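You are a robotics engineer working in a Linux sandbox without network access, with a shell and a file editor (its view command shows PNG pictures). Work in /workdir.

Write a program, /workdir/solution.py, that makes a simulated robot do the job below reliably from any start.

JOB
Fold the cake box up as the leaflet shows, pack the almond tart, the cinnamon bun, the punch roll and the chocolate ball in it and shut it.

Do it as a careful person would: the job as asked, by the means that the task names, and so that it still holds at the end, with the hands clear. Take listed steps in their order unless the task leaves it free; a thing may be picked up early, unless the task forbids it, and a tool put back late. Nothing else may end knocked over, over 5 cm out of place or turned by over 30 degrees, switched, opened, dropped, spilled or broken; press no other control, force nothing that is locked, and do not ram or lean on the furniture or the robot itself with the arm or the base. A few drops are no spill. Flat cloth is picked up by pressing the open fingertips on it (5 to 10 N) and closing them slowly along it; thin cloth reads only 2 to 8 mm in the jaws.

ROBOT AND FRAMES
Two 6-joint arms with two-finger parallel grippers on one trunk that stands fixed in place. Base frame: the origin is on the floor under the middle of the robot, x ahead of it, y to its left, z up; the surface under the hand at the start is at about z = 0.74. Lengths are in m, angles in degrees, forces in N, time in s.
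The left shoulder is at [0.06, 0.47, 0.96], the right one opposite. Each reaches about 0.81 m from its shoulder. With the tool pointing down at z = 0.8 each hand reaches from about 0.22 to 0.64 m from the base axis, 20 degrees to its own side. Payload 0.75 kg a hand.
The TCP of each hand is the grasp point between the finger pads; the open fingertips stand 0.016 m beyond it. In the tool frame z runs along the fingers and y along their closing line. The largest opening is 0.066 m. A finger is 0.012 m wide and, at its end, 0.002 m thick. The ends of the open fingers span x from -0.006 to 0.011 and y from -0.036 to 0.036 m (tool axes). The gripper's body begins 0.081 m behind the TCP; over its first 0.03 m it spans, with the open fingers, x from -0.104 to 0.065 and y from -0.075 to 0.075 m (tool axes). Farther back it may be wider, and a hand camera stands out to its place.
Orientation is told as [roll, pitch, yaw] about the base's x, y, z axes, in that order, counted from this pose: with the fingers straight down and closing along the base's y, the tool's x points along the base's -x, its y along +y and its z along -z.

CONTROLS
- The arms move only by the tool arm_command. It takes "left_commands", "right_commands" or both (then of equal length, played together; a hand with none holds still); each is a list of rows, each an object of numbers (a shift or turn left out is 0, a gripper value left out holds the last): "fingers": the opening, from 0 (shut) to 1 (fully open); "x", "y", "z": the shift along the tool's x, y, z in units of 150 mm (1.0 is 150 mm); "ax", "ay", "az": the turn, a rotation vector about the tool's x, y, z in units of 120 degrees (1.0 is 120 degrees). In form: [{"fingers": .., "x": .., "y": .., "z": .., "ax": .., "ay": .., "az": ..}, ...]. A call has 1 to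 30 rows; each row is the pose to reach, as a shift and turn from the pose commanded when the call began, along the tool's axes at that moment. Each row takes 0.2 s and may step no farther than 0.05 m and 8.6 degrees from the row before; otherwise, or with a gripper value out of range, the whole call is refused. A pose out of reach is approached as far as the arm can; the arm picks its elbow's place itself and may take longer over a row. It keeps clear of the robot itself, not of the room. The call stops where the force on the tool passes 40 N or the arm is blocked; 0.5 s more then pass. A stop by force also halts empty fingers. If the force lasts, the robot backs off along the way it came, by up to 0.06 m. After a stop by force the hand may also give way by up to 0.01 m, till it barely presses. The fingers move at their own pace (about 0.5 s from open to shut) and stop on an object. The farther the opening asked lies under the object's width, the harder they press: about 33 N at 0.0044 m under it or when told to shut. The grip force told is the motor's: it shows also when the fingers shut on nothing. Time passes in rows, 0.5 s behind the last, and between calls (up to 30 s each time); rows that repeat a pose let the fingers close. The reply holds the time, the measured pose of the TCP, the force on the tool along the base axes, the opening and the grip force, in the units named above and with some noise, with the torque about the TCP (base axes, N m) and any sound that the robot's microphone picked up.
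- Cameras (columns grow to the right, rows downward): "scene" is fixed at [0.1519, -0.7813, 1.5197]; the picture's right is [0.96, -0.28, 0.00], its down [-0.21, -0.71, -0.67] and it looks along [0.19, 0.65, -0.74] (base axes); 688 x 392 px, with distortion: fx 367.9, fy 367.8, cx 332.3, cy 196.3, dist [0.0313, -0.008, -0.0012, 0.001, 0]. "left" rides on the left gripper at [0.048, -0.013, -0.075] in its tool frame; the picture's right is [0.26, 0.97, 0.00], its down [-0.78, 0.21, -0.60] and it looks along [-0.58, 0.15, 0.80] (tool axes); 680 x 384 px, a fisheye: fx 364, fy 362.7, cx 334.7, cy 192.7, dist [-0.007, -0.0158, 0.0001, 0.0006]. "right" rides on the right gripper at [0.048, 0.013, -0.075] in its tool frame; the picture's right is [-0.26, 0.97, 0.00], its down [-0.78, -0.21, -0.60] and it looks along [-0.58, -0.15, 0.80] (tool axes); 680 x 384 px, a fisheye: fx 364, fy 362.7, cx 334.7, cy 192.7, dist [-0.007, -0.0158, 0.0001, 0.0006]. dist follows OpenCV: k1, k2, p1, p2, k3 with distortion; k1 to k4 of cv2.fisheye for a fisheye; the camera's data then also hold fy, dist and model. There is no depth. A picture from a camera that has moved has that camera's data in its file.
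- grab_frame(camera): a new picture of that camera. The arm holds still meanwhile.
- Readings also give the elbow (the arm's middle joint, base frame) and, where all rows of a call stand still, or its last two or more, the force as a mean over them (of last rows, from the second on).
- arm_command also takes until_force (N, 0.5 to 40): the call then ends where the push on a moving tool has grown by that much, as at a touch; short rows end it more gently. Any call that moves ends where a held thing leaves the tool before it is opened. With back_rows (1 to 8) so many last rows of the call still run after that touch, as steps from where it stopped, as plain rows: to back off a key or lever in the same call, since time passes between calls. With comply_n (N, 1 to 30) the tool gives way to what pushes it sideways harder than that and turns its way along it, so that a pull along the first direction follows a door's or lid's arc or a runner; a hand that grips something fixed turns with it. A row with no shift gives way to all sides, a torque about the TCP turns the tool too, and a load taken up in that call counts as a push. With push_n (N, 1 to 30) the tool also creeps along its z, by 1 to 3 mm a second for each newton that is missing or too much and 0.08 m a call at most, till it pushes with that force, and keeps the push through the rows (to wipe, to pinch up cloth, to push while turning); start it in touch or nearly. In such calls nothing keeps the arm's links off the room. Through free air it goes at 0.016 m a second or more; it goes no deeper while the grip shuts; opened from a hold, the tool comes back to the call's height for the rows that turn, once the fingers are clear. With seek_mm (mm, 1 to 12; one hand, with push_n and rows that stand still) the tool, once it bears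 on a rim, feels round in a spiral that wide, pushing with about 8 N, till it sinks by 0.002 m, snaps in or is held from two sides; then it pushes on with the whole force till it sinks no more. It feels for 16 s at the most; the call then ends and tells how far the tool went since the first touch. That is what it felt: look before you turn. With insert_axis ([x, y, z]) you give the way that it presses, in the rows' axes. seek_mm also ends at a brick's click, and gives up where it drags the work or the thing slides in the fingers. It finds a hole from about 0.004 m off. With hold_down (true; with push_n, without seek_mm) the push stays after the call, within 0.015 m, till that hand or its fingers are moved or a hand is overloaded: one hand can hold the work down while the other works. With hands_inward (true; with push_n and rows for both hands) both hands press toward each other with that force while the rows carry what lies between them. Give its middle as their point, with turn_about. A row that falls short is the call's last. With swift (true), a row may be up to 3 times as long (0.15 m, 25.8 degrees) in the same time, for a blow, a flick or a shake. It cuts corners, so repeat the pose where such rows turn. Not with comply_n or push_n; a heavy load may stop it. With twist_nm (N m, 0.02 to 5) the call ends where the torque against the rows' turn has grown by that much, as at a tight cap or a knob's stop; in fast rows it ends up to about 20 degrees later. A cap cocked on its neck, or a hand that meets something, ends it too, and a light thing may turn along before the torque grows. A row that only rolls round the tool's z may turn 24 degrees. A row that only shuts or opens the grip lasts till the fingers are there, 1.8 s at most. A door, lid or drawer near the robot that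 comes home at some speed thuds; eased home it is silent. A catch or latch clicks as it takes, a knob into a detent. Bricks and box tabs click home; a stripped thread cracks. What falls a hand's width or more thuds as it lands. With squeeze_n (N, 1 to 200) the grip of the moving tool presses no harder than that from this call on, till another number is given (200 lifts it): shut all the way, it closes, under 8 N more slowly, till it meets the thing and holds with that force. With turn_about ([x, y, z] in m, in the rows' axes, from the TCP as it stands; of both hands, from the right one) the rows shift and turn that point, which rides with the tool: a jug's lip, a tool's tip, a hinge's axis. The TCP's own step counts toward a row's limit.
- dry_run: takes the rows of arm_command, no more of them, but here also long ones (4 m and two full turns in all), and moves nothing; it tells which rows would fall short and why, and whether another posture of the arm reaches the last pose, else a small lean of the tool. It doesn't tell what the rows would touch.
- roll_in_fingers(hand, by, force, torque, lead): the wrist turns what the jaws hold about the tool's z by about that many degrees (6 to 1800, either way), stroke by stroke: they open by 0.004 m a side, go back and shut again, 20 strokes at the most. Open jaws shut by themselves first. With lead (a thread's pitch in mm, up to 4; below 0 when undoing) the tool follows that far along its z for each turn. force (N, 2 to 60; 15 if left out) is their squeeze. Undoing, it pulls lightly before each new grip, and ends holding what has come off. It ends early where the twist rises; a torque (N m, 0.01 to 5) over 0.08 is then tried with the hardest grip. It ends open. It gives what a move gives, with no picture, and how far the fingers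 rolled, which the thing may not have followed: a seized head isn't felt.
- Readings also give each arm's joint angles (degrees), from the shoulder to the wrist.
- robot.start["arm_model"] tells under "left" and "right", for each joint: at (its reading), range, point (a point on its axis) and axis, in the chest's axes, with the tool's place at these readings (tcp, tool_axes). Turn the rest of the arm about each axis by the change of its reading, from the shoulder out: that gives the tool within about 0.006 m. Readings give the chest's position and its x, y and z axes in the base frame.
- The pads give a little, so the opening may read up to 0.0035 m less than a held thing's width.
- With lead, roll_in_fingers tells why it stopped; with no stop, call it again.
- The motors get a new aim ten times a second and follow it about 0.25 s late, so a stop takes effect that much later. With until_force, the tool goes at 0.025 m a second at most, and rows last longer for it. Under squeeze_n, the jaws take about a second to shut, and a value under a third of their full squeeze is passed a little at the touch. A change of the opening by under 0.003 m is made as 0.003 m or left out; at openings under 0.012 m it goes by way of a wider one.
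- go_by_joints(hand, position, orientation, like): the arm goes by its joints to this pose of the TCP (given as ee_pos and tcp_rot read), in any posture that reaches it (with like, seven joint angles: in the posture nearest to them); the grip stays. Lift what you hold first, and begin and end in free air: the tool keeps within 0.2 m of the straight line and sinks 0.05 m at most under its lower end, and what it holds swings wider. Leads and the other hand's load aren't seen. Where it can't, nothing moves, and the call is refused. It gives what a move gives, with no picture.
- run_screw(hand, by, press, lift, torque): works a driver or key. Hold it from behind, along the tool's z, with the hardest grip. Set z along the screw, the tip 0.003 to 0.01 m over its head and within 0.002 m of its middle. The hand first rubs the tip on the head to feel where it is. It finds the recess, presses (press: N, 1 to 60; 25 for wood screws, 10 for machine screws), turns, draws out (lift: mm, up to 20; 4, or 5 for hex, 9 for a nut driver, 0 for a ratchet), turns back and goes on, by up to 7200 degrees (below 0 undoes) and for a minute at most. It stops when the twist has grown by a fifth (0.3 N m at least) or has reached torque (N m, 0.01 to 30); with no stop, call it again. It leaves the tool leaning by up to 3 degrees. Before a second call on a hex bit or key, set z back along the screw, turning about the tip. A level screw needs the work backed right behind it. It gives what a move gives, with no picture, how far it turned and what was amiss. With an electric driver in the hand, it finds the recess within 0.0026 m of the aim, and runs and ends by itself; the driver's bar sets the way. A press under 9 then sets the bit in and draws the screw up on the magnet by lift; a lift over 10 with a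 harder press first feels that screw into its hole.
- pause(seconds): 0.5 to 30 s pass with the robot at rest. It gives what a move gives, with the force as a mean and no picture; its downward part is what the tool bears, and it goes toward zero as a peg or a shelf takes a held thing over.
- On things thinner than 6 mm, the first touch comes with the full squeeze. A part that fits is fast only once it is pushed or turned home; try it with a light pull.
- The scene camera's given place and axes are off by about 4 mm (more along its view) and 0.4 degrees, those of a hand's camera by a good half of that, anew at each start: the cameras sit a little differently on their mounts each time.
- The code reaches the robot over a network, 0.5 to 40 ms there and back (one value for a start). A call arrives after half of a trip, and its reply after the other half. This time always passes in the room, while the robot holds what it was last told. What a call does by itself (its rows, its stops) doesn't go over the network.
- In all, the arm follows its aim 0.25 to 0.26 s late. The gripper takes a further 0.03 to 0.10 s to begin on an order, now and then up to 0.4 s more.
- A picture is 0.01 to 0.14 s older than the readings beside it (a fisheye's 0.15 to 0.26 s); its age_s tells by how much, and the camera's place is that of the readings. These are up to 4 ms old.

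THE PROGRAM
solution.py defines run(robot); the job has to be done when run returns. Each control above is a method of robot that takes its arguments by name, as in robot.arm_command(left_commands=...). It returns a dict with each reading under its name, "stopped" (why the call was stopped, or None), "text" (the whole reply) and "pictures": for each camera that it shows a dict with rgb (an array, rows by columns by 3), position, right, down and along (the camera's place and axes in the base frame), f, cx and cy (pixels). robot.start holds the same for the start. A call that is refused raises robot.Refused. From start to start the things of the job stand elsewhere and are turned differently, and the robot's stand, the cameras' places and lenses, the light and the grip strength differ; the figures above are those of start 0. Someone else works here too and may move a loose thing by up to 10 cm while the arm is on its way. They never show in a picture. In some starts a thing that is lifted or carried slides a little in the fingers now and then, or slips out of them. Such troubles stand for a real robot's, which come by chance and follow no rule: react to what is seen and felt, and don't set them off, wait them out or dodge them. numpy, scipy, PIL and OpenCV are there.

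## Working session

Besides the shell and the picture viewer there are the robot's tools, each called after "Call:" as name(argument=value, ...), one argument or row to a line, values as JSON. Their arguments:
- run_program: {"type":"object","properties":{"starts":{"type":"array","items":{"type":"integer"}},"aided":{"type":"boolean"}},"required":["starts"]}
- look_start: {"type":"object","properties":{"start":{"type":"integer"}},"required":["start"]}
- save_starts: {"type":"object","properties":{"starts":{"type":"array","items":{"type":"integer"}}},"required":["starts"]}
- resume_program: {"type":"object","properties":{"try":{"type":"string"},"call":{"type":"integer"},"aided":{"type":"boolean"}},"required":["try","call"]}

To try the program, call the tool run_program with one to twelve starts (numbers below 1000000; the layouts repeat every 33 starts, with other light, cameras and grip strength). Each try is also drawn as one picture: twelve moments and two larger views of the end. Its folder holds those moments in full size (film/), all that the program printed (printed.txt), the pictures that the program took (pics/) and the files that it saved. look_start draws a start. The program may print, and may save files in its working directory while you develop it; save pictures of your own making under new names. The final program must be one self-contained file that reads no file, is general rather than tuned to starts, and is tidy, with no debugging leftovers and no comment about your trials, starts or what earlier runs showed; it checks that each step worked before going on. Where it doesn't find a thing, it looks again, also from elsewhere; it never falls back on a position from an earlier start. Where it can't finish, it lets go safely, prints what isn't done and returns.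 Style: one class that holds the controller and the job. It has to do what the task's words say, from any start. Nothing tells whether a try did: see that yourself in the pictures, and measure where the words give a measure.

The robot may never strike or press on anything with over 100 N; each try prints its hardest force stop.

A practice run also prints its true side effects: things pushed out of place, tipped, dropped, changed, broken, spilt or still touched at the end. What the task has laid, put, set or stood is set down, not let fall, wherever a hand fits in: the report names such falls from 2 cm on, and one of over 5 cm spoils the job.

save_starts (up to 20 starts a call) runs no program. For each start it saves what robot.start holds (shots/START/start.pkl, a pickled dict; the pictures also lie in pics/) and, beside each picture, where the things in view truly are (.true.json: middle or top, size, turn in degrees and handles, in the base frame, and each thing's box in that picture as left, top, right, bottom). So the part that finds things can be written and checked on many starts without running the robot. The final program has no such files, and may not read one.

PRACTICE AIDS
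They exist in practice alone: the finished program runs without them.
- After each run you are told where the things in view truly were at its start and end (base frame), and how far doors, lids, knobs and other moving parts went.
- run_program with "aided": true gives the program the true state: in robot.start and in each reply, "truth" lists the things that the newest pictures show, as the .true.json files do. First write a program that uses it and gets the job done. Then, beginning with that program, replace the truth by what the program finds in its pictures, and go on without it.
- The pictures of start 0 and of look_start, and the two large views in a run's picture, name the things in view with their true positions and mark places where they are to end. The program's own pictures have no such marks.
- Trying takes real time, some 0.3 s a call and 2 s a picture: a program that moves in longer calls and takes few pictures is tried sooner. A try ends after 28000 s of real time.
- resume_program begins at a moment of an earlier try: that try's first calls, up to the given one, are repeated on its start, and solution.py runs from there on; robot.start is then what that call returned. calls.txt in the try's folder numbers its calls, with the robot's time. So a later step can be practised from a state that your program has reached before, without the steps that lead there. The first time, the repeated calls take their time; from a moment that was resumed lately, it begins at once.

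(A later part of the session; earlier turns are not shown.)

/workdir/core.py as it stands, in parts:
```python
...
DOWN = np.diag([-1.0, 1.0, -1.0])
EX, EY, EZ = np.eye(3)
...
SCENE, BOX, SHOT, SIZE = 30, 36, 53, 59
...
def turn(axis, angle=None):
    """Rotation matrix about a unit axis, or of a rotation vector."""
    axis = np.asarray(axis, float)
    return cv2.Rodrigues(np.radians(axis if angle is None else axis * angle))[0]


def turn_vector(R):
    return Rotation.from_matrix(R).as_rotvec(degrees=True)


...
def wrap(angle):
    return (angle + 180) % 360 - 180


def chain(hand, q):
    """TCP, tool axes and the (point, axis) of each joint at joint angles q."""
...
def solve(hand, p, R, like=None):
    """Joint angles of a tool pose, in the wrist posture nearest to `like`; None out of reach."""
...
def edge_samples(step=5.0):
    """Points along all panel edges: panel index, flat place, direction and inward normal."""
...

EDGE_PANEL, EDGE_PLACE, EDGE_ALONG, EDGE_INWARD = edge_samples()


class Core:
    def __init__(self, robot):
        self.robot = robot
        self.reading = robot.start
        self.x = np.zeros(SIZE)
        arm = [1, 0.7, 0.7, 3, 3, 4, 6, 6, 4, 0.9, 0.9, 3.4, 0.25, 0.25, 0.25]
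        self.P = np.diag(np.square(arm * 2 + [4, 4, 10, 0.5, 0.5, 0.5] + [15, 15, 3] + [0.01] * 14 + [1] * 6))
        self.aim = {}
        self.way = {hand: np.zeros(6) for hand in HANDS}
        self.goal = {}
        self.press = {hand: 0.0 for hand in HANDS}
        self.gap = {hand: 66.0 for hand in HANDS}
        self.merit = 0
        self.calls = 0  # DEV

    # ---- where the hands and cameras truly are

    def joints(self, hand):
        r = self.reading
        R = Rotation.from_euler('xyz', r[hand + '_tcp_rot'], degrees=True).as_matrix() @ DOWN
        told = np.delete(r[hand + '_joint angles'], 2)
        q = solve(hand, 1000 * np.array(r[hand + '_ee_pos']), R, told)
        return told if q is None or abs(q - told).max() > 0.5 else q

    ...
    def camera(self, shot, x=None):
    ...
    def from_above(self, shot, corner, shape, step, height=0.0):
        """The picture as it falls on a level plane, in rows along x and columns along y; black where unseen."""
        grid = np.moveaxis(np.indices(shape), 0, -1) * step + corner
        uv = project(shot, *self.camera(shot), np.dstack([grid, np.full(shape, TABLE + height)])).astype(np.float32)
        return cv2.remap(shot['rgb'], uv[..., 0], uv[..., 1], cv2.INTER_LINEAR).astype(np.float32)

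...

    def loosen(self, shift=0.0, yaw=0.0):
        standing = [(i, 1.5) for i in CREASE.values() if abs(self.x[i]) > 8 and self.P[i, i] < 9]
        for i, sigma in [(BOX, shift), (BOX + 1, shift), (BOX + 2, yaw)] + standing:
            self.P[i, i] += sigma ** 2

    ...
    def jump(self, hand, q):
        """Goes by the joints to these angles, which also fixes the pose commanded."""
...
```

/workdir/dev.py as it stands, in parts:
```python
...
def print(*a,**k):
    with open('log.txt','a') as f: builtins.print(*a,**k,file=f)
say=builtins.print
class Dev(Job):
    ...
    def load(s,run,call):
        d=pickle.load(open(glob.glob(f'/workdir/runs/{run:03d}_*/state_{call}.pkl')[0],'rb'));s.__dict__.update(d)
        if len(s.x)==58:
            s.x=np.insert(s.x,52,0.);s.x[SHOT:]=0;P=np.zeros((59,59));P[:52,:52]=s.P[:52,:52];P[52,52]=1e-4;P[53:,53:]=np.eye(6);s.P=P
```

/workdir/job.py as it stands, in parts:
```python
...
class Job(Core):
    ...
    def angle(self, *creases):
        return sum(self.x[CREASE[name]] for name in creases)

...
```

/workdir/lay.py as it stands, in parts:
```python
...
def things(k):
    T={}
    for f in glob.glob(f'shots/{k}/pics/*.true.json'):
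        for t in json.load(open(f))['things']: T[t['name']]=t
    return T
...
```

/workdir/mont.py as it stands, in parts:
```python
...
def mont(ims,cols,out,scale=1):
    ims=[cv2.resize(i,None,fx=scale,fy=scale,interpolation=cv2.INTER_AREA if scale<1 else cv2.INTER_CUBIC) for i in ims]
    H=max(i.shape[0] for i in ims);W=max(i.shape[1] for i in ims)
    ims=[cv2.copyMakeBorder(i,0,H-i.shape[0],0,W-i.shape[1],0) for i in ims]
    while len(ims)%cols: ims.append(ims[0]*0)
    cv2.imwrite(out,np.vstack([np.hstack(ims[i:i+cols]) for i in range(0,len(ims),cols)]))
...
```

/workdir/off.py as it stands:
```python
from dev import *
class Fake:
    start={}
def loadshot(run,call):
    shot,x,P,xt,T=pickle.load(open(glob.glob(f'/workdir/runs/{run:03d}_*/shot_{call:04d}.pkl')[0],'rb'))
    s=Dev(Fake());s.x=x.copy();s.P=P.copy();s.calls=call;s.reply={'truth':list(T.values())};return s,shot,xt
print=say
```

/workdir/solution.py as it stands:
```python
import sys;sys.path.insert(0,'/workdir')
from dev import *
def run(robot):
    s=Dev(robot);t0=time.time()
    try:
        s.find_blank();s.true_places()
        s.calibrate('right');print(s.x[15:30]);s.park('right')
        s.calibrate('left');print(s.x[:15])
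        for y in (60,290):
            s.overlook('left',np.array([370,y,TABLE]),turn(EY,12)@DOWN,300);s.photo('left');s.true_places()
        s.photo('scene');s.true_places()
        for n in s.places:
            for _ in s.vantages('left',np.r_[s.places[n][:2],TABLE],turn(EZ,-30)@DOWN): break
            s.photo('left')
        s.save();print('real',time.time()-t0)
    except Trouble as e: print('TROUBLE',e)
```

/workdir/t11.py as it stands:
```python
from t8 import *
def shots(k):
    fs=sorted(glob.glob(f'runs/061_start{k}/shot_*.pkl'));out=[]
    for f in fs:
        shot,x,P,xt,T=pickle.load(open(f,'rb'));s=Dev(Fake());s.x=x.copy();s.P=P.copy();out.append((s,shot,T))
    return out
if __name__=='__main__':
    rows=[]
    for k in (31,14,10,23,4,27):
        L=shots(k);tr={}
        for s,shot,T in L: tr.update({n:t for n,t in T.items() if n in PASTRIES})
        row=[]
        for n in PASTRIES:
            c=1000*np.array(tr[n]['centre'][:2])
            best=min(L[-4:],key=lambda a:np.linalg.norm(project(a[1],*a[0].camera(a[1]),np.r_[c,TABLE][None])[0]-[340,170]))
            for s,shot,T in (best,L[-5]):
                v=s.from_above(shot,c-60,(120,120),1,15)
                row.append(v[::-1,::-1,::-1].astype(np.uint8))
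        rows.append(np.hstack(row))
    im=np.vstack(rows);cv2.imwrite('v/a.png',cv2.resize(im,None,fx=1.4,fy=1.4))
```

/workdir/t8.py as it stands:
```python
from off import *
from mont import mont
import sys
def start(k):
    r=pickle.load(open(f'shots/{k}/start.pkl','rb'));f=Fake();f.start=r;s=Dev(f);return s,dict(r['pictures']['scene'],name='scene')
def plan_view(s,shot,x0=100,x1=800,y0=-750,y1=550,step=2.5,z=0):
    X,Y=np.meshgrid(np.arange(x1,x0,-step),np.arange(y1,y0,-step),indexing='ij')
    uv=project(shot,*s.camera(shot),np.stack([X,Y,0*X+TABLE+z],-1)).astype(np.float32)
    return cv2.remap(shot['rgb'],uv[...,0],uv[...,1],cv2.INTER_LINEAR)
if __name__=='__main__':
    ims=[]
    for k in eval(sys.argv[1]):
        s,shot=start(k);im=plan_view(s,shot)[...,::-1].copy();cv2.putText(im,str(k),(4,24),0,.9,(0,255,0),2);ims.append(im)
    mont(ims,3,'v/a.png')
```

View /workdir/v/a.png

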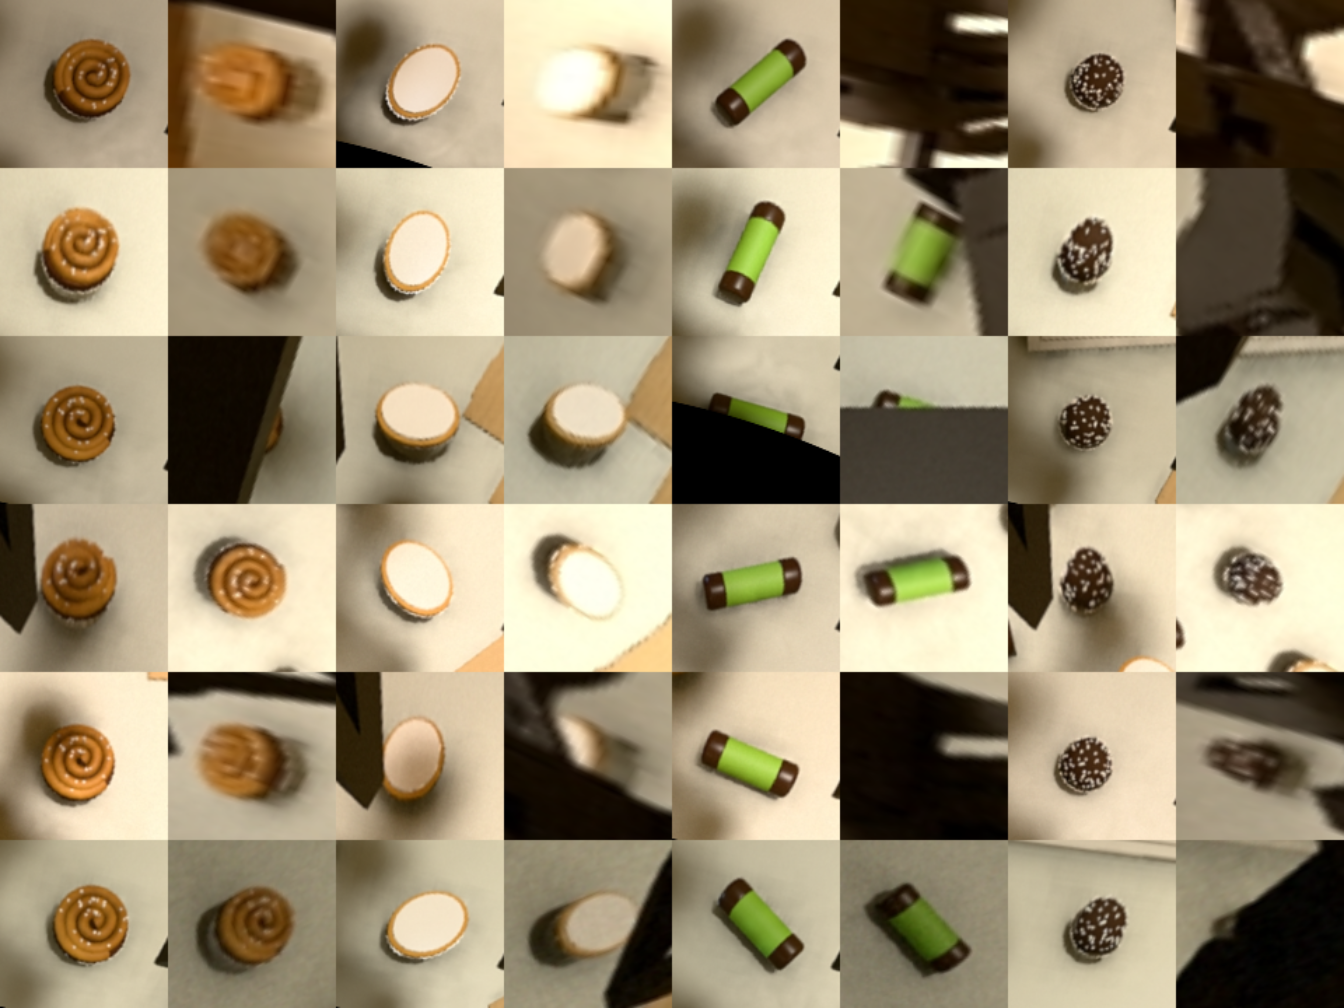

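```bash
cd /workdir && python3 - <<'E'
s=open('core.py').read()
s=s.replace('''EDGE_PANEL, EDGE_PLACE, EDGE_ALONG, EDGE_INWARD = edge_samples()
''','''EDGE_PANEL, EDGE_PLACE, EDGE_ALONG, EDGE_INWARD = edge_samples()


def ramp(values, low, high):
    return np.clip((values - low) / (high - low), 0, 1).astype(np.float32)


def pastry_looks(name, u, v):
    """The height of a pastry's outline, and (colour, weight, region) of what is seen at places (u, v) around it."""
    r, oval, side = np.hypot(u, v), np.hypot(u / 27.5, v / 19.5), abs(v) < 10
    return {
        'cinnamon bun': (18, [('orange', 1, r < 25), ('orange', -1, (r > 29) & (r < 37))]),
        'almond tart': (22, [('crust', 1, abs(oval - 1) < 0.06), ('crust', -1, oval < 0.8), ('dim', -1, oval < 0.8),
                             ('orange', -1, abs(oval - 1.4) < 0.15)]),
        'punch roll': (13, [('green', 0.7, side & (abs(u) < 19)), ('dark', 0.3, side & (abs(abs(u) - 27) < 5)),
                            ('green', -1, (abs(abs(v) - 19) < 4) & (abs(u) < 25))]),
        'chocolate ball': (18, [('dark', 1, r < 16), ('dim', -0.6, (r > 23) & (r < 30)), ('green', -4, r < 30),
                                ('orange', -1, (r > 18) & (r < 26))]),
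    }[name]
''')
s=s.replace('''    def loosen(self''','''    def colours(self, shot, corner, shape, step, height):
        """Maps of how well each place on a level plane shows each colour, measured against the pale table."""
        rgb = shot['rgb'][::4, ::4].reshape(-1, 3) + 4.0
        rgb = rgb[rgb.mean(1) > 0.65 * np.percentile(rgb.mean(1), 95)]
        brown = rgb[:, 0] / rgb[:, 2]
        white = np.median(rgb[brown <= np.percentile(brown, 50)], 0)
        view = np.log((self.from_above(shot, corner, shape, step, height) + 4) / white)
        red, brown, light = view[..., 0] - view[..., 1], view[..., 0] - view[..., 2], view.max(2)
        # Sprinkles are wiped out, and large dark things are not pastry.
        dim = ramp(cv2.morphologyEx(light, cv2.MORPH_OPEN, np.ones((3, 3))), -0.45, -0.8)
        _, labels, stats, _ = cv2.connectedComponentsWithStats(np.uint8(light < -1.1))
        large = np.uint8((labels > 0) & (stats[labels, cv2.CC_STAT_AREA] * step ** 2 > 2500))
        return {'orange': ramp(brown, 0.8, 1.1) * ramp(red, 0.2, 0.35) * ramp(light, -1.2, -0.8),
                'crust': ramp(red - cv2.morphologyEx(red, cv2.MORPH_OPEN, np.ones((7, 7))), 0.04, 0.16),
                'green': ramp(red, -0.1, -0.22) * ramp(light, -1.4, -1.0), 'pale': ramp(brown, 0.3, 0.15) * (1 - dim),
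                'dim': dim, 'dark': dim * (1 - cv2.dilate(large, np.ones((5, 5))))}

    def spot_pastry(self, shot, name, middle, reach):
        """Searches a picture for a pastry around a place; returns its (x, y, yaw) and a score of up to 1."""
        step, half = 1.5, 28
        grid = (np.indices((2 * half + 1,) * 2) - half) * step
        corner, size = middle[:2] - reach - half * step, int(2 * reach / step) + 2 * half + 1
        colours = self.colours(shot, corner, (size, size), step, pastry_looks(name, 0, 0)[0])
        yaws, scores = np.arange(0, 180, 180 if name in ('cinnamon bun', 'chocolate ball') else 12), []
        for yaw in yaws:
            regions = pastry_looks(name, *np.tensordot(turn(EZ, -yaw)[:2, :2], grid, 1))[1]
            score = sum(weight * cv2.matchTemplate(colours[colour], np.float32(region / region.sum()), cv2.TM_CCORR)
                        for colour, weight, region in regions)
            scores.append(cv2.GaussianBlur(score, (0, 0), 0.8))
        scores = np.array(scores)
        best = np.unravel_index(scores.argmax(), scores.shape)
        places = np.moveaxis(np.indices(scores.shape[1:]), 0, -1)
        weights = np.maximum(scores - scores[best] + 0.1, 0) * (abs(places - best[1:]).max(2) < 6)
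        centre = (weights.sum(0)[..., None] * places).sum((0, 1)) / weights.sum()
        yaw = np.angle(weights.sum((1, 2)) @ np.exp(2j * np.radians(yaws)), deg=True) / 2
        return np.r_[corner + (centre + half) * step, yaw], float(scores[best])

    def loosen(self''')
open('core.py','w').write(s)
E
cat > t12.py <<'E'
from t11 import *
import time
for k in (31,14,10,23,4,27):
    L=shots(k);tr={}
    for s,shot,T in L: tr.update({n:t for n,t in T.items() if n in PASTRIES})
    print('start',k,'frame',(L[-1][0].x-pickle.load(open(sorted(glob.glob(f'runs/061_start{k}/shot_*.pkl'))[0],'rb'))[3])[BOX:BOX+3])
    for n in PASTRIES:
        c=1000*np.array(tr[n]['centre'][:2]);out=[];bad=[]
        for s,shot,T in L[-12:]:
            if shot['name']=='scene': continue
            t0=time.time();p,sc=s.spot_pastry(shot,n,np.array([460,130.]),330);e=p[:2]-c
            if np.linalg.norm(e)<20: out.append(f'{sc:.2f}({e[0]:.0f},{e[1]:.0f}'+(f',{wrap(2*(p[2]-tr[n]["yaw"]))/2:.0f})' if n[0] in 'ap' else ')'))
            else: bad.append(sc)
        print(' ',n[:6],' '.join(out),'| false',np.round(sorted(bad)[::-1][:3],2).tolist())
print(time.time()-t0)
E
python3 t12.py
```

```text
start 31 frame [ -1.3  -3.6 359.8]
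  cinnam 0.83(2,-5) 0.81(2,-2) 0.82(3,-6) 0.80(2,-4) | false [0.62, 0.44, 0.37]
  almond 0.48(-1,-5,-0) 0.26(1,-3,-8) 0.64(-0,-2,0) | false [0.31, 0.28, 0.23]
  punch  0.99(-2,-0,-3) 0.99(1,-4,1) 0.93(5,-6,4) 0.98(4,-7,-0) 0.62(8,-11,-23) | false [0.3, 0.3, 0.3]
  chocol 0.78(12,7) 0.91(-3,-6) 0.94(-3,-2) 0.87(-7,7) 0.99(-2,-2) | false [0.83, 0.83, 0.82]
start 14 frame [0.9 3.3 0.4]
  cinnam 0.68(-1,3) 0.72(-1,2) 0.76(-1,3) 0.76(-0,3) | false [0.32, 0.27, 0.01]
  almond 0.70(-3,2,2) 0.38(-1,4,-21) 0.69(-3,2,-1) | false [0.34, 0.26, 0.14]
  punch  0.96(0,2,0) 0.95(3,1,-2) 0.48(12,1,-12) 0.43(-8,5,-71) 0.98(3,1,0) | false [0.3, 0.3, 0.3]
  chocol 0.80(3,1) 0.80(-6,9) 0.85(-13,9) 0.96(-6,7) | false [0.79, 0.74, 0.73]
start 10 frame [-0.5  2.8  0.1]
  cinnam 0.79(-2,2) 0.67(-3,4) 0.73(-3,5) 0.82(-5,4) 0.82(-2,3) | false [0.62, 0.5, 0.43]
  almond 0.47(-1,2,1) 0.47(-2,0,6) 0.60(-2,3,0) 0.66(-2,3,3) 0.54(-4,1,6) | false [0.33, 0.22, 0.22]
  punch  0.46(-2,0,-1) 0.62(-4,-9,-9) 0.46(3,-3,-2) | false [0.3, 0.3, 0.3]
  chocol 0.86(-11,2) 0.89(-7,1) 0.61(18,-5) 0.90(-5,0) 0.87(-7,9) 0.94(-5,6) | false [0.96, 0.9, 0.87]
start 23 frame [4.8 1.4 0.4]
  cinnam 0.62(1,2) 0.69(2,3) 0.76(2,3) 0.74(2,3) 0.78(2,3) | false [0.61, 0.43, 0.28]
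  almond 0.59(-8,1,1) 0.57(2,2,2) 0.67(3,2,-1) 0.57(3,4,2) 0.54(3,3,1) 0.63(3,3,1) 0.56(4,3,4) | false [0.3, 0.29, 0.18]
  punch  0.89(-12,1,-3) 0.93(3,5,0) 0.91(4,-0,1) 0.94(3,6,0) 0.97(4,1,1) 0.69(3,4,-0) | false [0.37, 0.3, 0.3]
  chocol 0.84(-13,1) 0.92(-3,-0) 0.87(-5,3) 0.92(-0,4) 0.83(-2,1) 0.90(-0,8) 0.94(-1,5) | false [0.92, 0.48, 0.47]
start 4 frame [ -3.3   3.7 360.1]
  cinnam 0.68(-4,3) 0.05(-8,-16) 0.71(-7,4) 0.61(-7,6) 0.72(-6,5) 0.41(-11,7) | false [0.63, 0.56, 0.43]
  almond 0.46(7,-5,7) 0.45(-9,4,0) 0.56(-8,2,-3) 0.45(-10,5,1) 0.68(-6,5,-1) 0.52(-8,5,1) 0.53(-10,5,-4) | false [0.24, 0.17, 0.16]
  punch  0.61(-3,9,-0) 0.96(-5,6,-1) 0.46(-2,-2,1) 0.96(-6,4,-0) 0.82(-7,2,3) | false [0.3, 0.3, 0.3]
  chocol 0.96(-9,6) 0.95(-11,-1) 0.99(-10,7) | false [0.73, 0.73, 0.73]
start 27 frame [ -2.5  -2.9 360.2]
  cinnam 0.29(-8,-8) 0.78(-5,-4) 0.63(-1,-2) 0.45(-7,-5) 0.82(-2,-5) 0.77(-1,-4) 0.76(-3,-4) | false [0.38, 0.28, 0.21]
  almond 0.55(-2,-6,1) 0.58(-3,-3,-0) 0.52(-5,-2,1) 0.62(-5,-5,1) 0.66(-3,-5,1) 0.65(-2,-7,-0) 0.40(-1,-4,5) | false [0.3, 0.16, 0.15]
  punch  0.47(3,7,-1) 0.62(-7,-1,16) 0.98(-1,-4,-0) 0.98(0,-3,-1) | false [0.3, 0.3, 0.3]
  chocol 0.82(-8,-2) 0.83(-8,4) 0.95(-8,-1) | false [0.86, 0.82, 0.77]
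0.044318199157714844
```

```bash
cd /workdir && cat > t13.py <<'E'
from t11 import *
ims=[]
for k in (31,14,10,23,4,27):
    L=shots(k);tr={}
    for s,shot,T in L: tr.update({n:t for n,t in T.items() if n in PASTRIES})
    for n,th in zip(PASTRIES,(.45,.32,.45,.5)):
        c=1000*np.array(tr[n]['centre'][:2])
        for s,shot,T in L[-12:]:
            if shot['name']=='scene': continue
            p,sc=s.spot_pastry(shot,n,np.array([460,130.]),330);e=p[:2]-c
            if sc>th and (np.linalg.norm(e)>20 or n[:2]=='ch'):
                v=s.from_above(shot,p[:2]-60,(120,120),1,18)[::-1,::-1,::-1].astype(np.uint8).copy()
                cv2.circle(v,(60,60),2,(0,255,0),-1)
                cv2.putText(v,f'{n[:3]} {sc:.2f}',(2,12),0,.45,(0,0,255) if np.linalg.norm(e)>20 else (255,0,0),1);ims.append(v)
mont(ims,11,'v/a.png')
E
python3 t13.py
```

```text
(no output)
```

View /workdir/v/a.png

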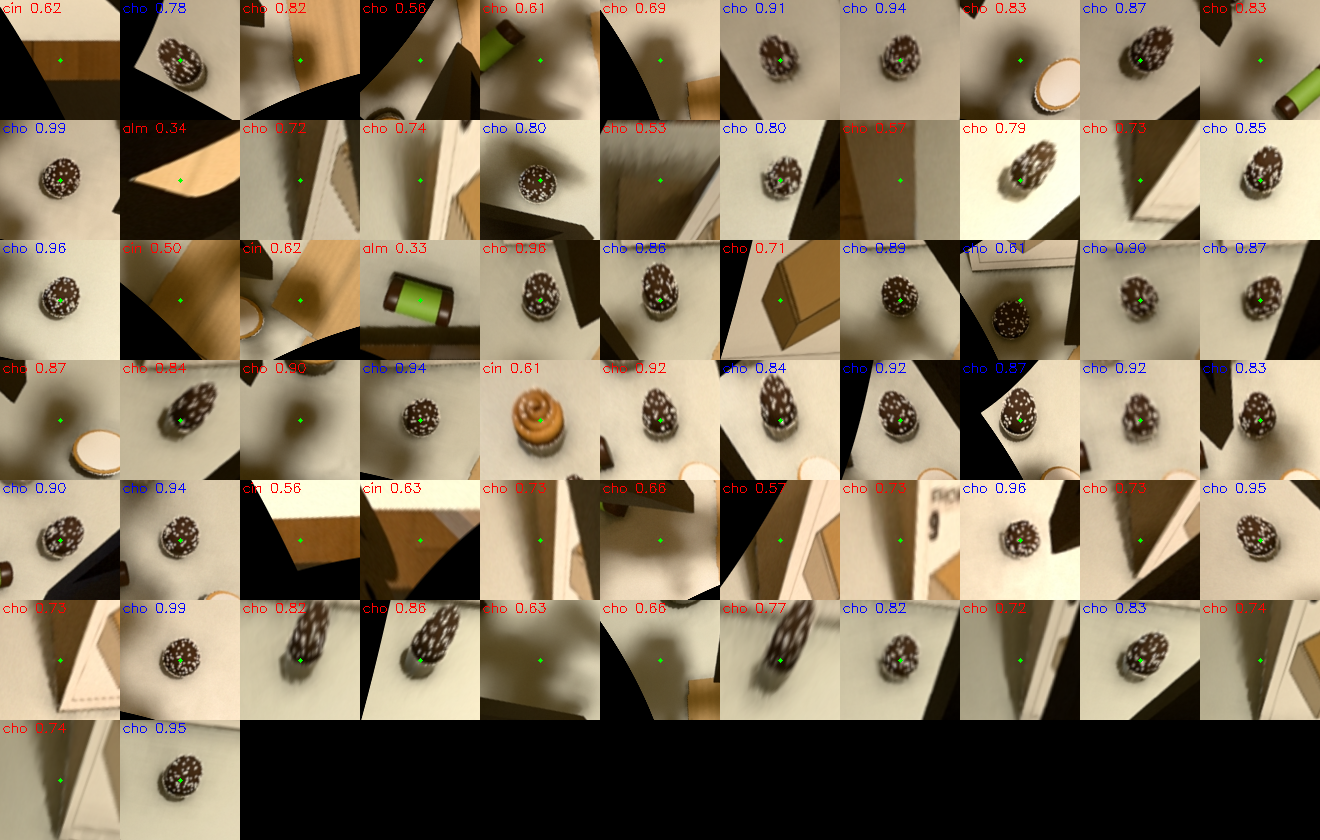

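```bash
cd /workdir && python3 - <<'E'
s=open('core.py').read()
a=s.index("        'cinnamon bun': (18");b=s.index("    }[name]")
s=s[:a]+'''        'cinnamon bun': (18, [('orange', 1.1, r < 25), ('orange', -1.8, (r > 30) & (r < 38))]),
        'almond tart': (22, [('crust', 1.4, abs(oval - 1) < 0.06), ('crust', -1.4, oval < 0.8), ('dark', -2, oval < 0.8),
                             ('green', -2, oval < 0.8), ('orange', -1, oval < 0.8), ('orange', -1, abs(oval - 1.4) < 0.15)]),
        'punch roll': (13, [('green', 0.8, side & (abs(u) < 19)), ('dark', 0.2, side & (abs(abs(u) - 27) < 5)),
                            ('green', -1, (abs(abs(v) - 19) < 4) & (abs(u) < 25))]),
        'chocolate ball': (19, [('speckled', 1.1, r < 16), ('speckled', -1, (r > 24) & (r < 32)), ('orange', -1, r < 24)]),
'''+s[b:]
a=s.index("        view = np.log((self.from_above");b=s.index("    def spot_pastry")
s=s[:a]+'''        view = (self.from_above(shot, corner, shape, step, height) + 4) / white
        red, brown, light = np.log(view[..., 0] / view[..., 1]), np.log(view[..., 0] / view[..., 2]), view.max(2)
        low, high = (cv2.morphologyEx(light, kind, np.ones((4, 4))) for kind in (cv2.MORPH_OPEN, cv2.MORPH_CLOSE))
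        return {'orange': ramp(brown, 0.85, 1.15) * ramp(red, 0.2, 0.35) * ramp(light, 0.15, 0.3),
                'crust': ramp(red - cv2.morphologyEx(red, cv2.MORPH_OPEN, np.ones((7, 7))), 0.04, 0.16) * ramp(light, 0.25, 0.4),
                'green': ramp(red, -0.1, -0.22) * ramp(light, 0.15, 0.3),
                'speckled': ramp((high - low) / (low + 0.1), 0.25, 0.6) * ramp(low, 0.55, 0.4),
                'dark': ramp(light, 0.45, 0.3), 'pale': ramp(brown, 0.35, 0.2) * ramp(light, 0.4, 0.6)}

'''+s[b:]
s=s.replace("np.ones((4, 4))) for kind","np.ones((5, 5))) for kind")
open('core.py','w').write(s)
E
python3 t12.py
```

```text
start 31 frame [ -1.3  -3.6 359.8]
  cinnam 0.94(1,-5) 0.91(0,-3) 0.96(2,-5) 0.93(1,-4) | false [0.56, 0.51, 0.46]
  almond 0.63(-1,-5,-0) 0.28(3,-3,-16) 0.89(-0,-2,0) | false [0.18, 0.17, 0.16]
  punch  0.45(12,-9,-54) 0.98(-2,-0,-2) 0.96(0,-4,-0) 0.88(5,-6,5) 0.94(4,-7,-1) 0.79(7,-11,-12) | false [0.34, 0.2, 0.2]
  chocol 0.91(-3,-1) 0.30(-17,1) 0.58(-3,-5) 0.79(-5,-3) 0.85(-0,-0) 0.36(-4,-12) 0.94(-2,-2) | false [0.24, 0.23, 0.19]
start 14 frame [0.9 3.3 0.4]
  cinnam 0.95(-2,3) 0.79(-3,3) 0.90(-2,3) 0.90(-1,2) | false [0.28, 0.16, 0.14]
  almond 0.94(-3,2,-1) 0.47(-1,3,-13) 0.97(-2,2,-2) | false [0.17, 0.14, 0.13]
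  punch  0.38(7,-7,18) 0.30(-8,-0,-7) 0.91(0,2,0) 0.90(2,2,-2) 0.58(11,0,-11) 0.62(-7,3,-38) 0.93(3,1,0) | false [0.2, 0.2, 0.2]
  chocol 0.61(-16,2) 0.99(-2,3) 0.92(-5,5) 0.68(-5,6) 0.87(-12,8) 0.96(-6,7) | false [0.23, 0.2, 0.14]
start 10 frame [-0.5  2.8  0.1]
  cinnam 0.88(-2,1) 1.00(-3,3) 0.93(-3,3) 0.93(-5,5) 0.92(-3,2) | false [0.67, 0.67, 0.45]
  almond 0.88(-1,2,2) 0.19(-9,-2,77) 0.55(-2,0,9) 0.79(-2,3,1) 0.92(-2,3,3) 0.74(-4,1,4) | false [0.12, 0.1, 0.08]
  punch  0.29(14,-13,-60) 0.68(-2,0,-3) 0.22(7,0,24) 0.85(-5,-8,-4) 0.69(2,-2,0) | false [0.2, 0.2, 0.2]
  chocol 0.87(-7,2) 0.94(-4,1) 1.02(-3,3) 0.67(-4,-0) 0.57(-8,5) 0.76(-9,5) 0.63(-6,5) 0.74(-8,2) 0.98(-5,5) | false [1.03, 0.26]
start 23 frame [4.8 1.4 0.4]
  cinnam 0.62(1,2) 0.70(2,4) 0.81(2,3) 0.78(2,4) 0.91(1,3) | false [0.65, 0.57, 0.51]
  almond 0.83(-8,2,0) 0.80(2,2,3) 0.92(3,2,-1) 0.81(3,3,2) 0.76(3,3,2) 0.88(4,3,0) 0.78(4,2,4) | false [0.18, 0.13, 0.13]
  punch  0.85(-13,1,-5) 0.88(3,5,-0) 0.88(4,-0,1) 0.90(3,6,-0) 0.93(3,1,1) 0.98(3,4,1) | false [0.64, 0.57, 0.32]
  chocol 0.84(-16,0) 0.69(4,1) 0.85(-0,0) 0.65(8,3) 0.59(3,3) 0.83(3,3) 1.00(4,5) 0.96(0,7) 0.98(1,5) | false [0.16, 0.1]
start 4 frame [ -3.3   3.7 360.1]
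  cinnam 0.72(-2,2) 0.73(-7,4) 0.61(-6,7) 0.81(-6,6) 0.45(-11,9) | false [0.47, 0.42, 0.28]
  almond 0.64(7,-5,7) 0.47(-9,5,13) 0.78(-8,2,-3) 0.63(-10,5,1) 0.95(-6,5,-1) 0.65(-7,4,1) 0.74(-10,5,-3) | false [0.23, 0.13, 0.12]
  punch  0.32(-13,5,-13) 0.90(-3,9,-1) 0.92(-5,6,-0) 0.57(-3,-1,-1) 0.37(-5,-5,-46) 0.92(-6,4,-1) 0.78(-7,3,4) | false [0.2, 0.2, 0.2]
  chocol 0.95(-9,5) 0.98(-11,0) 1.04(-10,6) | false [0.5, 0.27, 0.25]
start 27 frame [ -2.5  -2.9 360.2]
  cinnam 0.17(2,-17) 0.85(-5,-4) 0.69(-1,-2) 0.89(-3,-4) 0.84(-2,-4) 0.90(-4,-5) | false [0.71, 0.64, 0.57]
  almond 0.77(-2,-6,0) 0.81(-3,-3,-0) 0.73(-6,-2,1) 0.87(-5,-4,1) 0.93(-3,-5,1) 0.91(-2,-7,-1) 0.54(-0,-4,8) | false [0.17, 0.15, 0.13]
  punch  0.64(4,6,-3) 0.20(3,-18,-43) 0.74(-5,-1,5) 0.93(-1,-4,-1) 0.95(0,-3,-1) | false [0.36, 0.21, 0.2]
  chocol 0.70(-6,-2) 0.84(-5,1) 0.80(-14,5) 0.48(5,-4) 0.79(-8,-1) 1.01(-5,-1) 0.70(-1,4) 1.04(-7,-2) | false [0.34, 0.3, 0.14]
0.04516172409057617
```

```bash
cd /workdir && cat > t14.py <<'E'
from t11 import *
D={n:[] for n in PASTRIES}
for k in (31,14,10,23,4,27):
    L=shots(k);tr={}
    for s,shot,T in L: tr.update({n:t for n,t in T.items() if n in PASTRIES})
    s=L[-1][0];s.x[SHOT:]=0
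    for n in PASTRIES:
        c=1000*np.array(tr[n]['centre'][:2]);E=[];V=[]
        for _,shot,T in L:
            if shot['name']!='left': continue
            p,sc=s.spot_pastry(shot,n,c,40);eye=s.camera(shot)[0]
            if sc>0.72: E.append(p[:2]-c);V.append((c-eye[:2])/(eye[2]-TABLE))
        if len(E)>1: D[n].append((np.array(E)-np.mean(E,0),np.array(V)-np.mean(V,0)))
for n,d in D.items():
    e=np.concatenate([a.ravel() for a,b in d]);v=np.concatenate([b.ravel() for a,b in d]);h=e@v/(v@v);print(n,h,np.std(e-h*v),len(e))
E
python3 t14.py
```

```text
cinnamon bun -0.977311058102095 0.9863101240872102 46
almond tart -1.651761474545462 0.8948831835332972 44
punch roll 4.596928079131685 1.8055662276310227 42
chocolate ball -6.811329069517953 1.9921852984735824 58
```

```bash
cd /workdir && for r in 035 042 044 047 049 052 057 059 060; do echo "## $r"; sed -n '3,$p' runs/${r}_*/solution.py; done; grep -n "heard" runs/049_*/printed.txt | cut -c1-200
```

```text
## 035
def run(robot):
    s=Dev(robot);s.load(34,37)
    s.drag(np.array([385,-200.]));s.save('A')
    s.lift_flap('side-');s.save()
    s.lift_flap('side+');s.save()
## 042
def run(robot):
    s=Dev(robot);s.load(35,45)
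    s.fold_wall('side-');s.save()
    s.carry(np.array([390,-200,180.]));s.save()
    s.fold_wall('side+');s.save()
    s.carry(np.array([360,-200,180.]));s.save()
    s.fold_ear('ear+');s.fold_ear('ear-');s.save()
    s.lift_flap('inner');s.save()
    s.carry(np.array([335,-135,180.]));s.save()
    s.hold_floor();s.note('hold');s.save()
    s.raise_front();s.save()
    s.expect('front',38,3);s.expect('top',21,3);s.expect('inner',21,3)
    s.roll_front();s.photo('scene');s.photo('left');s.save()
## 044
def run(robot):
    s=Dev(robot);s.load(42,257);s.merit=0
    for k in ('ear+','ear-','heel+','heel-'): s.expect(k,-25,12)
    s.fold_ear('ear+');s.fold_ear('ear-');s.save()
    s.lift_flap('inner');s.save()
    s.carry(np.array([335,-135,180.]));s.save()
    s.hold_floor();s.note('hold');s.save()
    s.raise_front();s.save()
    s.expect('front',36,3);s.expect('top',21,3);s.expect('inner',21,3)
    s.roll_front();s.photo('scene');s.photo('left');s.save()
## 047
def run(robot):
    s=Dev(robot);s.load(44,297);s.quiet=('heel+','heel-')
    s.lift_flap('inner');s.save()
    s.carry(np.array([335,-135,180.]));s.save()
    s.hold_floor();s.note('hold');s.save()
    s.raise_front();s.save()
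    s.expect('front',36,3);s.expect('top',21,3);s.expect('inner',21,3)
    s.roll_front();s.photo('scene');s.photo('left');s.save()
## 049
def run(robot):
    s=Dev(robot);s.load(47,429);s.quiet=('heel+','heel-')
    s.expect('front',36,3);s.expect('top',21,3);s.expect('inner',21,3)
    s.roll_front();s.photo('scene');s.photo('left');s.save()
## 052
def run(robot):
    s=Dev(robot);s.load(50,470)
    s.survey(shift=8)
    s.fold_ear('heel+');s.fold_ear('heel-');s.save()
    s.carry(np.array([390,-130,180.]));s.save()
    s.lift_flap('wing+');s.save()
    s.lift_flap('wing-');s.save()
    s.fold_wall('flap');s.photo('scene');s.save()
## 057
class D(Dev):
    def note(s,tag,*a,**k):
        if tag.split()[0] in('rim','tucking','tucked','entered','freed','home','off'): s.call('grab_frame',camera='scene')
        super().note(tag,*a,**k)
def run(robot):
    s=D(robot);s.load(52,514);s.quiet=('front','ear+','ear-','heel+','heel-','inner','top')
    try:
        s.lift_flap('flap');s.save()
        s.fold_wall('wing+',166);s.save()
        s.carry(np.array([395,-55,160.]));s.save()
        s.fold_wall('wing-',166);s.save()
        s.park('right');s.carry(np.array([345,-135,180.]),'front');s.save()
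        s.raise_lid();s.park('left');s.save()
        s.expect('back',20,4);s.expect('lid',-2,2)
        s.survey();s.hover('right',np.array([340,-400,0.]),DOWN,200)
        s.hold_rim();s.save()
        s.shut_lid();s.park('left');s.park('right');s.call('pause',seconds=5);s.watch();s.call('pause',seconds=20);s.watch();s.save()
    except Trouble as e: print('TROUBLE',e)
## 059
class D(Dev):
    def note(s,tag,*a,**k):
        if tag.split()[0] in('66','taken','backed','tucked','entered','off'): s.call('grab_frame',camera='scene')
        super().note(tag,*a,**k)
    def peek(s,n):
        for _ in s.vantages('left',np.r_[s.places[n][:2],TABLE],s.upright('left',np.array([350,100,850.]),EY)): break
        s.photo('left');s.true_places();print(n,s.T().get(n))
def run(robot):
    s=D(robot);s.load(57,955);s.quiet=('front','ear+','ear-','heel+','heel-','inner','top','side+','side-')
    try:
        s.expect('back',20,4);s.expect('lid',-2,2)
        s.park('right');s.photo('scene');s.true_places();print(s.places)
        for n,spot in(('almond tart',(440,220)),('chocolate ball',(340,260)),('cinnamon bun',(520,290))):
            s.peek(n);s.shift('left',n,np.array(spot,float))
        s.carry(np.array([360,10,180.]),'front');s.save()
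        s.park('right')
        for n in PASTRIES:
            s.peek(n);s.pack(n)
        s.inspect(s.at([0,0,0]),s.upright('left',s.at([0,0,100]),s.along(EY)),hand='left');print([s.T().get(n) for n in PASTRIES])
        s.park('left');s.survey();s.save()
        s.lower_lid();s.save()
        s.tuck_lid();s.park('left');s.park('right');s.call('pause',seconds=5);s.watch();s.call('pause',seconds=20);s.watch();s.save()
    except Trouble as e: print('TROUBLE',e)
## 060
class D(Dev):
    def note(s,tag,*a,**k):
        if tag.split()[0] in('45','66','taken','backed','tucked','entered','off'): s.call('grab_frame',camera='scene')
        super().note(tag,*a,**k)
def run(robot):
    s=D(robot);s.load(59,1061)
    try:
        s.lower_lid();s.save()
        s.tuck_lid();s.park('left');s.park('right');s.call('pause',seconds=5);s.watch();s.call('pause',seconds=20);s.watch();s.save()
    except Trouble as e: print('TROUBLE',e)
14:[447] down: tips [  0.4 -88.5  33.1] [  0.4 -82.6  33.1] op 5.9 g 16.6 F [-4.  9. 21.] | box [ 334.8 -135.   180. ] 0 front 90 top 88 inner 93 side+ 89 side- 89 ear+ 90 ear- 90 heard: click, click
```

```bash
cd /workdir && cut -c1-170 runs/049_*/printed.txt | head -40; cat t7.py
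```

```text
[433] sleeve 42 press 0: tips [   0.7 -162.5   29.7] [   0.6 -138.5   56.4] op 35.9 g 0.1 F [ 5. -5.  3.] | box [ 335.3 -135.1  179.9] 0 front 36 top 28 inner 16 side+ 85
[434] sleeve 60 press 0: tips [  -0.2 -128.6   43. ] [  -0.4 -104.5   69.7] op 35.9 g 0.1 F [ 4. -6.  3.] | box [ 335.3 -135.   179.9] 0 front 59 top 39 inner 25 side+ 84
[435] sleeve 66 press 0: tips [ -0.2 -98.8  45.3] [ -0.2 -76.7  69.7] op 32.9 g 0.3 F [ 5. -7.  3.] | box [ 335.3 -135.1  179.9] 0 front 77 top 45 inner 30 side+ 84 side-
[436] sleeve 76 press 3: tips [ -0.3 -92.3  34.5] [ -0.5 -64.6  65.1] op 41.3 g 0.8 F [ 2. -7.  4.] | box [ 335.3 -135.   179.9] 0 front 84 top 48 inner 36 side+ 84 side-
[437] sleeve 100 press 3: tips [ -1.3 -90.2  27.4] [ -1.3 -59.3  54.4] op 41.0 g 0.4 F [ 4. -6.  5.] | box [ 335.2 -135.   180. ] 0 front 89 top 54 inner 47 side+ 85 side
[438] sleeve 125 press 3: tips [  0.2 -90.5  24. ] [  0.2 -60.   40.4] op 34.6 g 0.2 F [ 3. -6.  3.] | box [ 335.4 -135.   179.8] 0 front 87 top 69 inner 58 side+ 88 side
[439] sleeve 150 press 3: tips [  0.2 -89.7  26. ] [  0.2 -69.   32.1] op 21.6 g 0.6 F [ 4. -9.  2.] | box [ 335.4 -135.1  179.8] 0 front 88 top 81 inner 69 side+ 89 side
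[440] sleeve 165 press 0: tips [  1.3 -89.4  29.9] [  1.2 -75.8  32. ] op 13.8 g 1.4 F [  6. -11.  -0.] | box [ 335.4 -135.   179.8] 0 front 89 top 84 inner 80 side+ 89 s
[442] STOP stopped in row 1 (left hand): the held thing left the tool; the commanded pose is now the measured one: tips [  0.9 -89.   34.7] [  0.9 -80.9  34.8] op 8.1 g 0
[443] sleeve 178 press -3: tips [  0.9 -89.2  34.9] [  0.9 -81.1  35. ] op 8.1 g 0.2 F [  8. -17.   2.] | box [ 334.8 -134.6  179.8] 0 front 90 top 73 inner 106 side+ 89 
[444] shut: tips [  0.5 -88.9  35.6] [  0.5 -83.2  35.5] op 5.7 g 16.3 F [ 4. -8.  1.] | box [ 334.8 -135.   180. ] 0 front 90 top 73 inner 107 side+ 89 side- 89 ear+ 90 
[445] down: tips [  0.3 -88.9  35. ] [  0.3 -83.2  35. ] op 5.7 g 16.4 F [-6.  9. 11.] | box [ 334.8 -135.   180. ] 0 front 90 top 74 inner 106 side+ 89 side- 89 ear+ 90 
[446] down: tips [  0.3 -88.9  35. ] [  0.3 -83.2  35. ] op 5.7 g 16.0 F [ 3. -6. 15.] | box [ 334.8 -135.1  180. ] 0 front 90 top 74 inner 106 side+ 89 side- 89 ear+ 90 
[447] down: tips [  0.4 -88.5  33.1] [  0.4 -82.6  33.1] op 5.9 g 16.6 F [-4.  9. 21.] | box [ 334.8 -135.   180. ] 0 front 90 top 88 inner 93 side+ 89 side- 89 ear+ 90 e
[448] down: tips [  0.3 -88.7  29.7] [  0.3 -82.5  29.7] op 6.2 g 17.6 F [ 3. -6. 22.] | box [ 334.8 -135.   180. ] 0 front 90 top 88 inner 93 side+ 89 side- 89 ear+ 90 e
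[449] off: tips [ -0.7 -92.3 103. ] [ -0.6 -62.4 105.5] op 30.0 g 0.1 F [-9. 15. -2.] | box [ 333.9 -127.4  180.1] 0 front 90 top 86 inner 94 side+ 89 side- 89 ear+ 90 ea
checkpoint  452 t 551.1
from off import *
s,shot,xt=loadshot(52,590)
s.x[:30]=0
def info(name):
    try: pose=s.stance(name)
    except Trouble: return 'XX'
    qs=[s.joints_for('right',*pose(7,0,r,50)[:2]) for r in (0,14,26,36,45,52)]
    if any(q is None for q in qs): return 'XX'
    qs=np.array(qs);return f'{qs[:,4].min():3.0f}/{np.ptp(np.unwrap(qs[:,3],period=360)):3.0f}/{qs[:,4].max():3.0f}'
for yaw in (150,165,180,195):
  print('yaw',yaw)
  for y in (-130,-70,-10,50):
    row=[]
    for x in (360,390,420):
        s.x[BOX:BOX+3]=x,y,yaw;row.append(' '.join(info(n) for n in ('wing-','wing+','flap')))
    print(y,' | '.join(row))
```

```bash
cd /workdir && sed -i "s/'cinnamon bun': (18,/'cinnamon bun': (17,/; s/'almond tart': (22,/'almond tart': (20.5,/; s/'punch roll': (13,/'punch roll': (17,/; s/'chocolate ball': (19,/'chocolate ball': (12,/" core.py && python3 - <<'E'
from lay import things
import numpy as np
for k in range(33):
    T=things(k)
    T=T if isinstance(T,dict) else {t['name']:t for t in T}
    print(k,' '.join(f"{n.split()[1][:4]}({T[n]['centre'][0]*1000:.0f},{T[n]['centre'][1]*1000:.0f})" for n in ('almond tart','cinnamon bun','punch roll','chocolate ball') if n in T and (T[n]['centre'][0]<0.27 or T[n]['centre'][1]<0.05 or T[n]['centre'][0]>0.62)))
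E
cat > solution.py <<'E'
import sys;sys.path.insert(0,'/workdir')
from dev import *
def run(robot):
    s=Dev(robot);s.goal['left']=s.joints('left');s.jump('left',solve('left',np.array([340,250,900.]),DOWN))
    p0,R0,_=chain('left',s.aim['left'])
    def ok(p,R):
        row=dict(zip(('x','y','z','ax','ay','az'),[*((p-p0)@R0/150).tolist(),*(turn_vector(R0.T@R)/120).tolist()]))
        return robot.dry_run(left_commands=[row])
    r=ok(np.array([200,200,755.]),DOWN);say({k:v for k,v in r.items() if k!='pictures'})
    r=ok(np.array([300,200,755.]),DOWN);say({k:v for k,v in r.items() if k!='pictures'});good=r['text']
    for y in (60,200,380):
        for lean in (0,12,24):
            out=[]
            for yaw in (0,45,90,135,-135,-90,-45):
                lo,hi=170,330
                while hi-lo>5:
                    m=(lo+hi)/2
                    t=ok(np.array([m,y,755.]),turn(EY,lean)@turn(EZ,yaw)@DOWN)['text']
                    if 'short' in t and t[:40]!=good[:40]: lo=m
                    else: hi=m
                out.append(int(hi))
            say(y,lean,out)
E
```

```text
0 ball(262,103)
1 
2 tart(511,-59) bun(345,38) roll(334,-75) ball(645,-131)
3 tart(658,-99) bun(520,-3) ball(556,-103)
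4 bun(351,44)
5 ball(536,1)
6 
7 
8 
9 roll(518,38)
10 roll(213,184)
11 
12 
13 
14 roll(369,27) ball(484,-19)
15 roll(485,16)
16 ball(524,34)
17 roll(269,269)
18 
19 ball(564,-63)
20 tart(482,17)
21 ball(522,12)
22 
23 bun(685,146)
24 
25 
26 
27 ball(575,-32)
28 tart(412,36) roll(266,167)
29 
30 tart(466,-26) bun(573,-9) roll(678,130)
31 tart(264,127)
32 tart(358,42) bun(464,49)
```

Call:
run_program(
  starts=[10],
)

```text
start 10: the program ran to its end; ended at 12 s after 318 calls; force stops 0; side effects: none; picture: runs/062_start10/film.png
truly, at the start (base frame, m): cake box middle [0.36, -0.033, 0.741], turned 150.0 degrees; almond tart middle [0.376, 0.209, 0.752], turned -99.0 degrees; cake box inside top [0.359, -0.034, 0.742], turned 150.0 degrees; cinnamon bun middle [0.368, 0.37, 0.753], turned -107.0 degrees; punch roll middle [0.213, 0.184, 0.752], turned -106.0 degrees; chocolate ball middle [0.54, 0.176, 0.756], turned 60.0 degrees; cake box right side middle [0.265, 0.023, 0.741], turned to -0.0 degrees (shut 90.0, open 0.0); cake box front wall middle [0.417, 0.065, 0.741], turned to -0.0 degrees (shut 90.0, open 0.0); cake box back wall middle [0.302, -0.13, 0.741], turned to -0.0 degrees (shut 90.0, open 0.0); cake box left side middle [0.454, -0.088, 0.741], turned to -0.0 degrees (shut 90.0, open 0.0); cake box wall top middle [0.431, 0.089, 0.741], turned to -0.0 degrees (shut 90.0, open 0.0); cake box right front ear middle [0.323, 0.121, 0.741], turned to -0.0 degrees (shut 90.0, open 0.0); cake box right back ear middle [0.208, -0.074, 0.741], turned to 0.0 degrees (shut 90.0, open 0.0); cake box inner wall middle [0.446, 0.113, 0.741], turned to -0.0 degrees (shut 90.0, open 0.0); cake box left front ear middle [0.512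, 0.01, 0.741], turned to -0.0 degrees (shut 90.0, open 0.0); cake box left back ear middle [0.397, -0.185, 0.741], turned to 0.0 degrees (shut 90.0, open 0.0)
truly, at the end (base frame, m): cake box middle [0.36, -0.033, 0.741], turned 150.0 degrees; almond tart middle [0.376, 0.209, 0.752], turned -99.0 degrees; cake box inside top [0.359, -0.034, 0.742], turned 150.0 degrees; cinnamon bun middle [0.368, 0.37, 0.753], turned -107.0 degrees; punch roll middle [0.213, 0.184, 0.752], turned -106.0 degrees; chocolate ball middle [0.54, 0.176, 0.756], turned 60.0 degrees; cake box right front ear middle [0.323, 0.121, 0.741], turned to -0.0 degrees (shut 90.0, open 0.0); cake box inner wall middle [0.446, 0.113, 0.741], turned to -0.0 degrees (shut 90.0, open 0.0); cake box wall top middle [0.431, 0.089, 0.741], turned to -0.0 degrees (shut 90.0, open 0.0); cake box right side middle [0.265, 0.023, 0.741], turned to -0.0 degrees (shut 90.0, open 0.0); cake box front wall middle [0.417, 0.065, 0.741], turned to -0.0 degrees (shut 90.0, open 0.0); cake box back wall middle [0.302, -0.13, 0.741], turned to -0.0 degrees (shut 90.0, open 0.0); cake box left side middle [0.454, -0.088, 0.741], turned to -0.0 degrees (shut 90.0, open 0.0); cake box right back ear middle [0.208, -0.074, 0.741], turned to 0.0 degrees (shut 90.0, open 0.0); cake box left front ear middle [0.512, 0.01, 0.741], turned to -0.0 degrees (shut 90.0, open 0.0); cake box left back ear middle [0.397, -0.185, 0.741], turned to 0.0 degrees (shut 90.0, open 0.0)
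truly, parts that move: cake box right side turns from 90 (shut) to 0 (open) degrees: -0 at the start, -0 to -0 on the way, -0 at the end; cake box front wall turns from 90 (shut) to 0 (open) degrees: -0 at the start, -0 to -0 on the way, -0 at the end; cake box back wall turns from 90 (shut) to 0 (open) degrees: -0 at the start, -0 to -0 on the way, -0 at the end; cake box left side turns from 90 (shut) to 0 (open) degrees: -0 at the start, -0 to -0 on the way, -0 at the end; cake box wall top turns from 90 (shut) to 0 (open) degrees: -0 at the start, -0 to -0 on the way, -0 at the end; cake box right front ear turns from 90 (shut) to 0 (open) degrees: -0 at the start, -0 to -0 on the way, -0 at the end; cake box right back ear turns from 90 (shut) to 0 (open) degrees: 0 at the start, 0 to 0 on the way, 0 at the end; cake box inner wall turns from 90 (shut) to 0 (open) degrees: -0 at the start, -0 to -0 on the way, -0 at the end
{'stopped': None, 'text': "left hand would fall short: row 1 (row 1: the arm would meet the robot's body; short by 0.019 m and 0.0 degrees; no clear posture reaches the last pose from here; it does with the tool turned by [0.0, 15.0, 0.0] degrees about the base axes)", 'left hand would fall short': "row 1 (row 1: the arm would meet the robot's body; short by 0.019 m and 0.0 degrees; no clear posture reaches the last pose from here; it does with the tool turned by [0.0, 15.0, 0.0] degrees about the base axes)"}
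{'stopped': None, 'text': 'every row is in reach', 'every row is in reach': ''}
60 0 [245, 245, 255, 330, 245, 255, 245]
60 12 [220, 230, 230, 330, 230, 230, 230]
60 24 [190, 215, 220, 330, 215, 220, 215]
200 0 [240, 245, 255, 330, 245, 255, 245]
200 12 [220, 230, 230, 230, 225, 230, 230]
200 24 [185, 215, 220, 215, 215, 220, 215]
380 0 [245, 245, 255, 260, 245, 255, 245]
380 12 [220, 230, 230, 230, 230, 230, 230]
380 24 [190, 215, 220, 215, 215, 220, 215]
```

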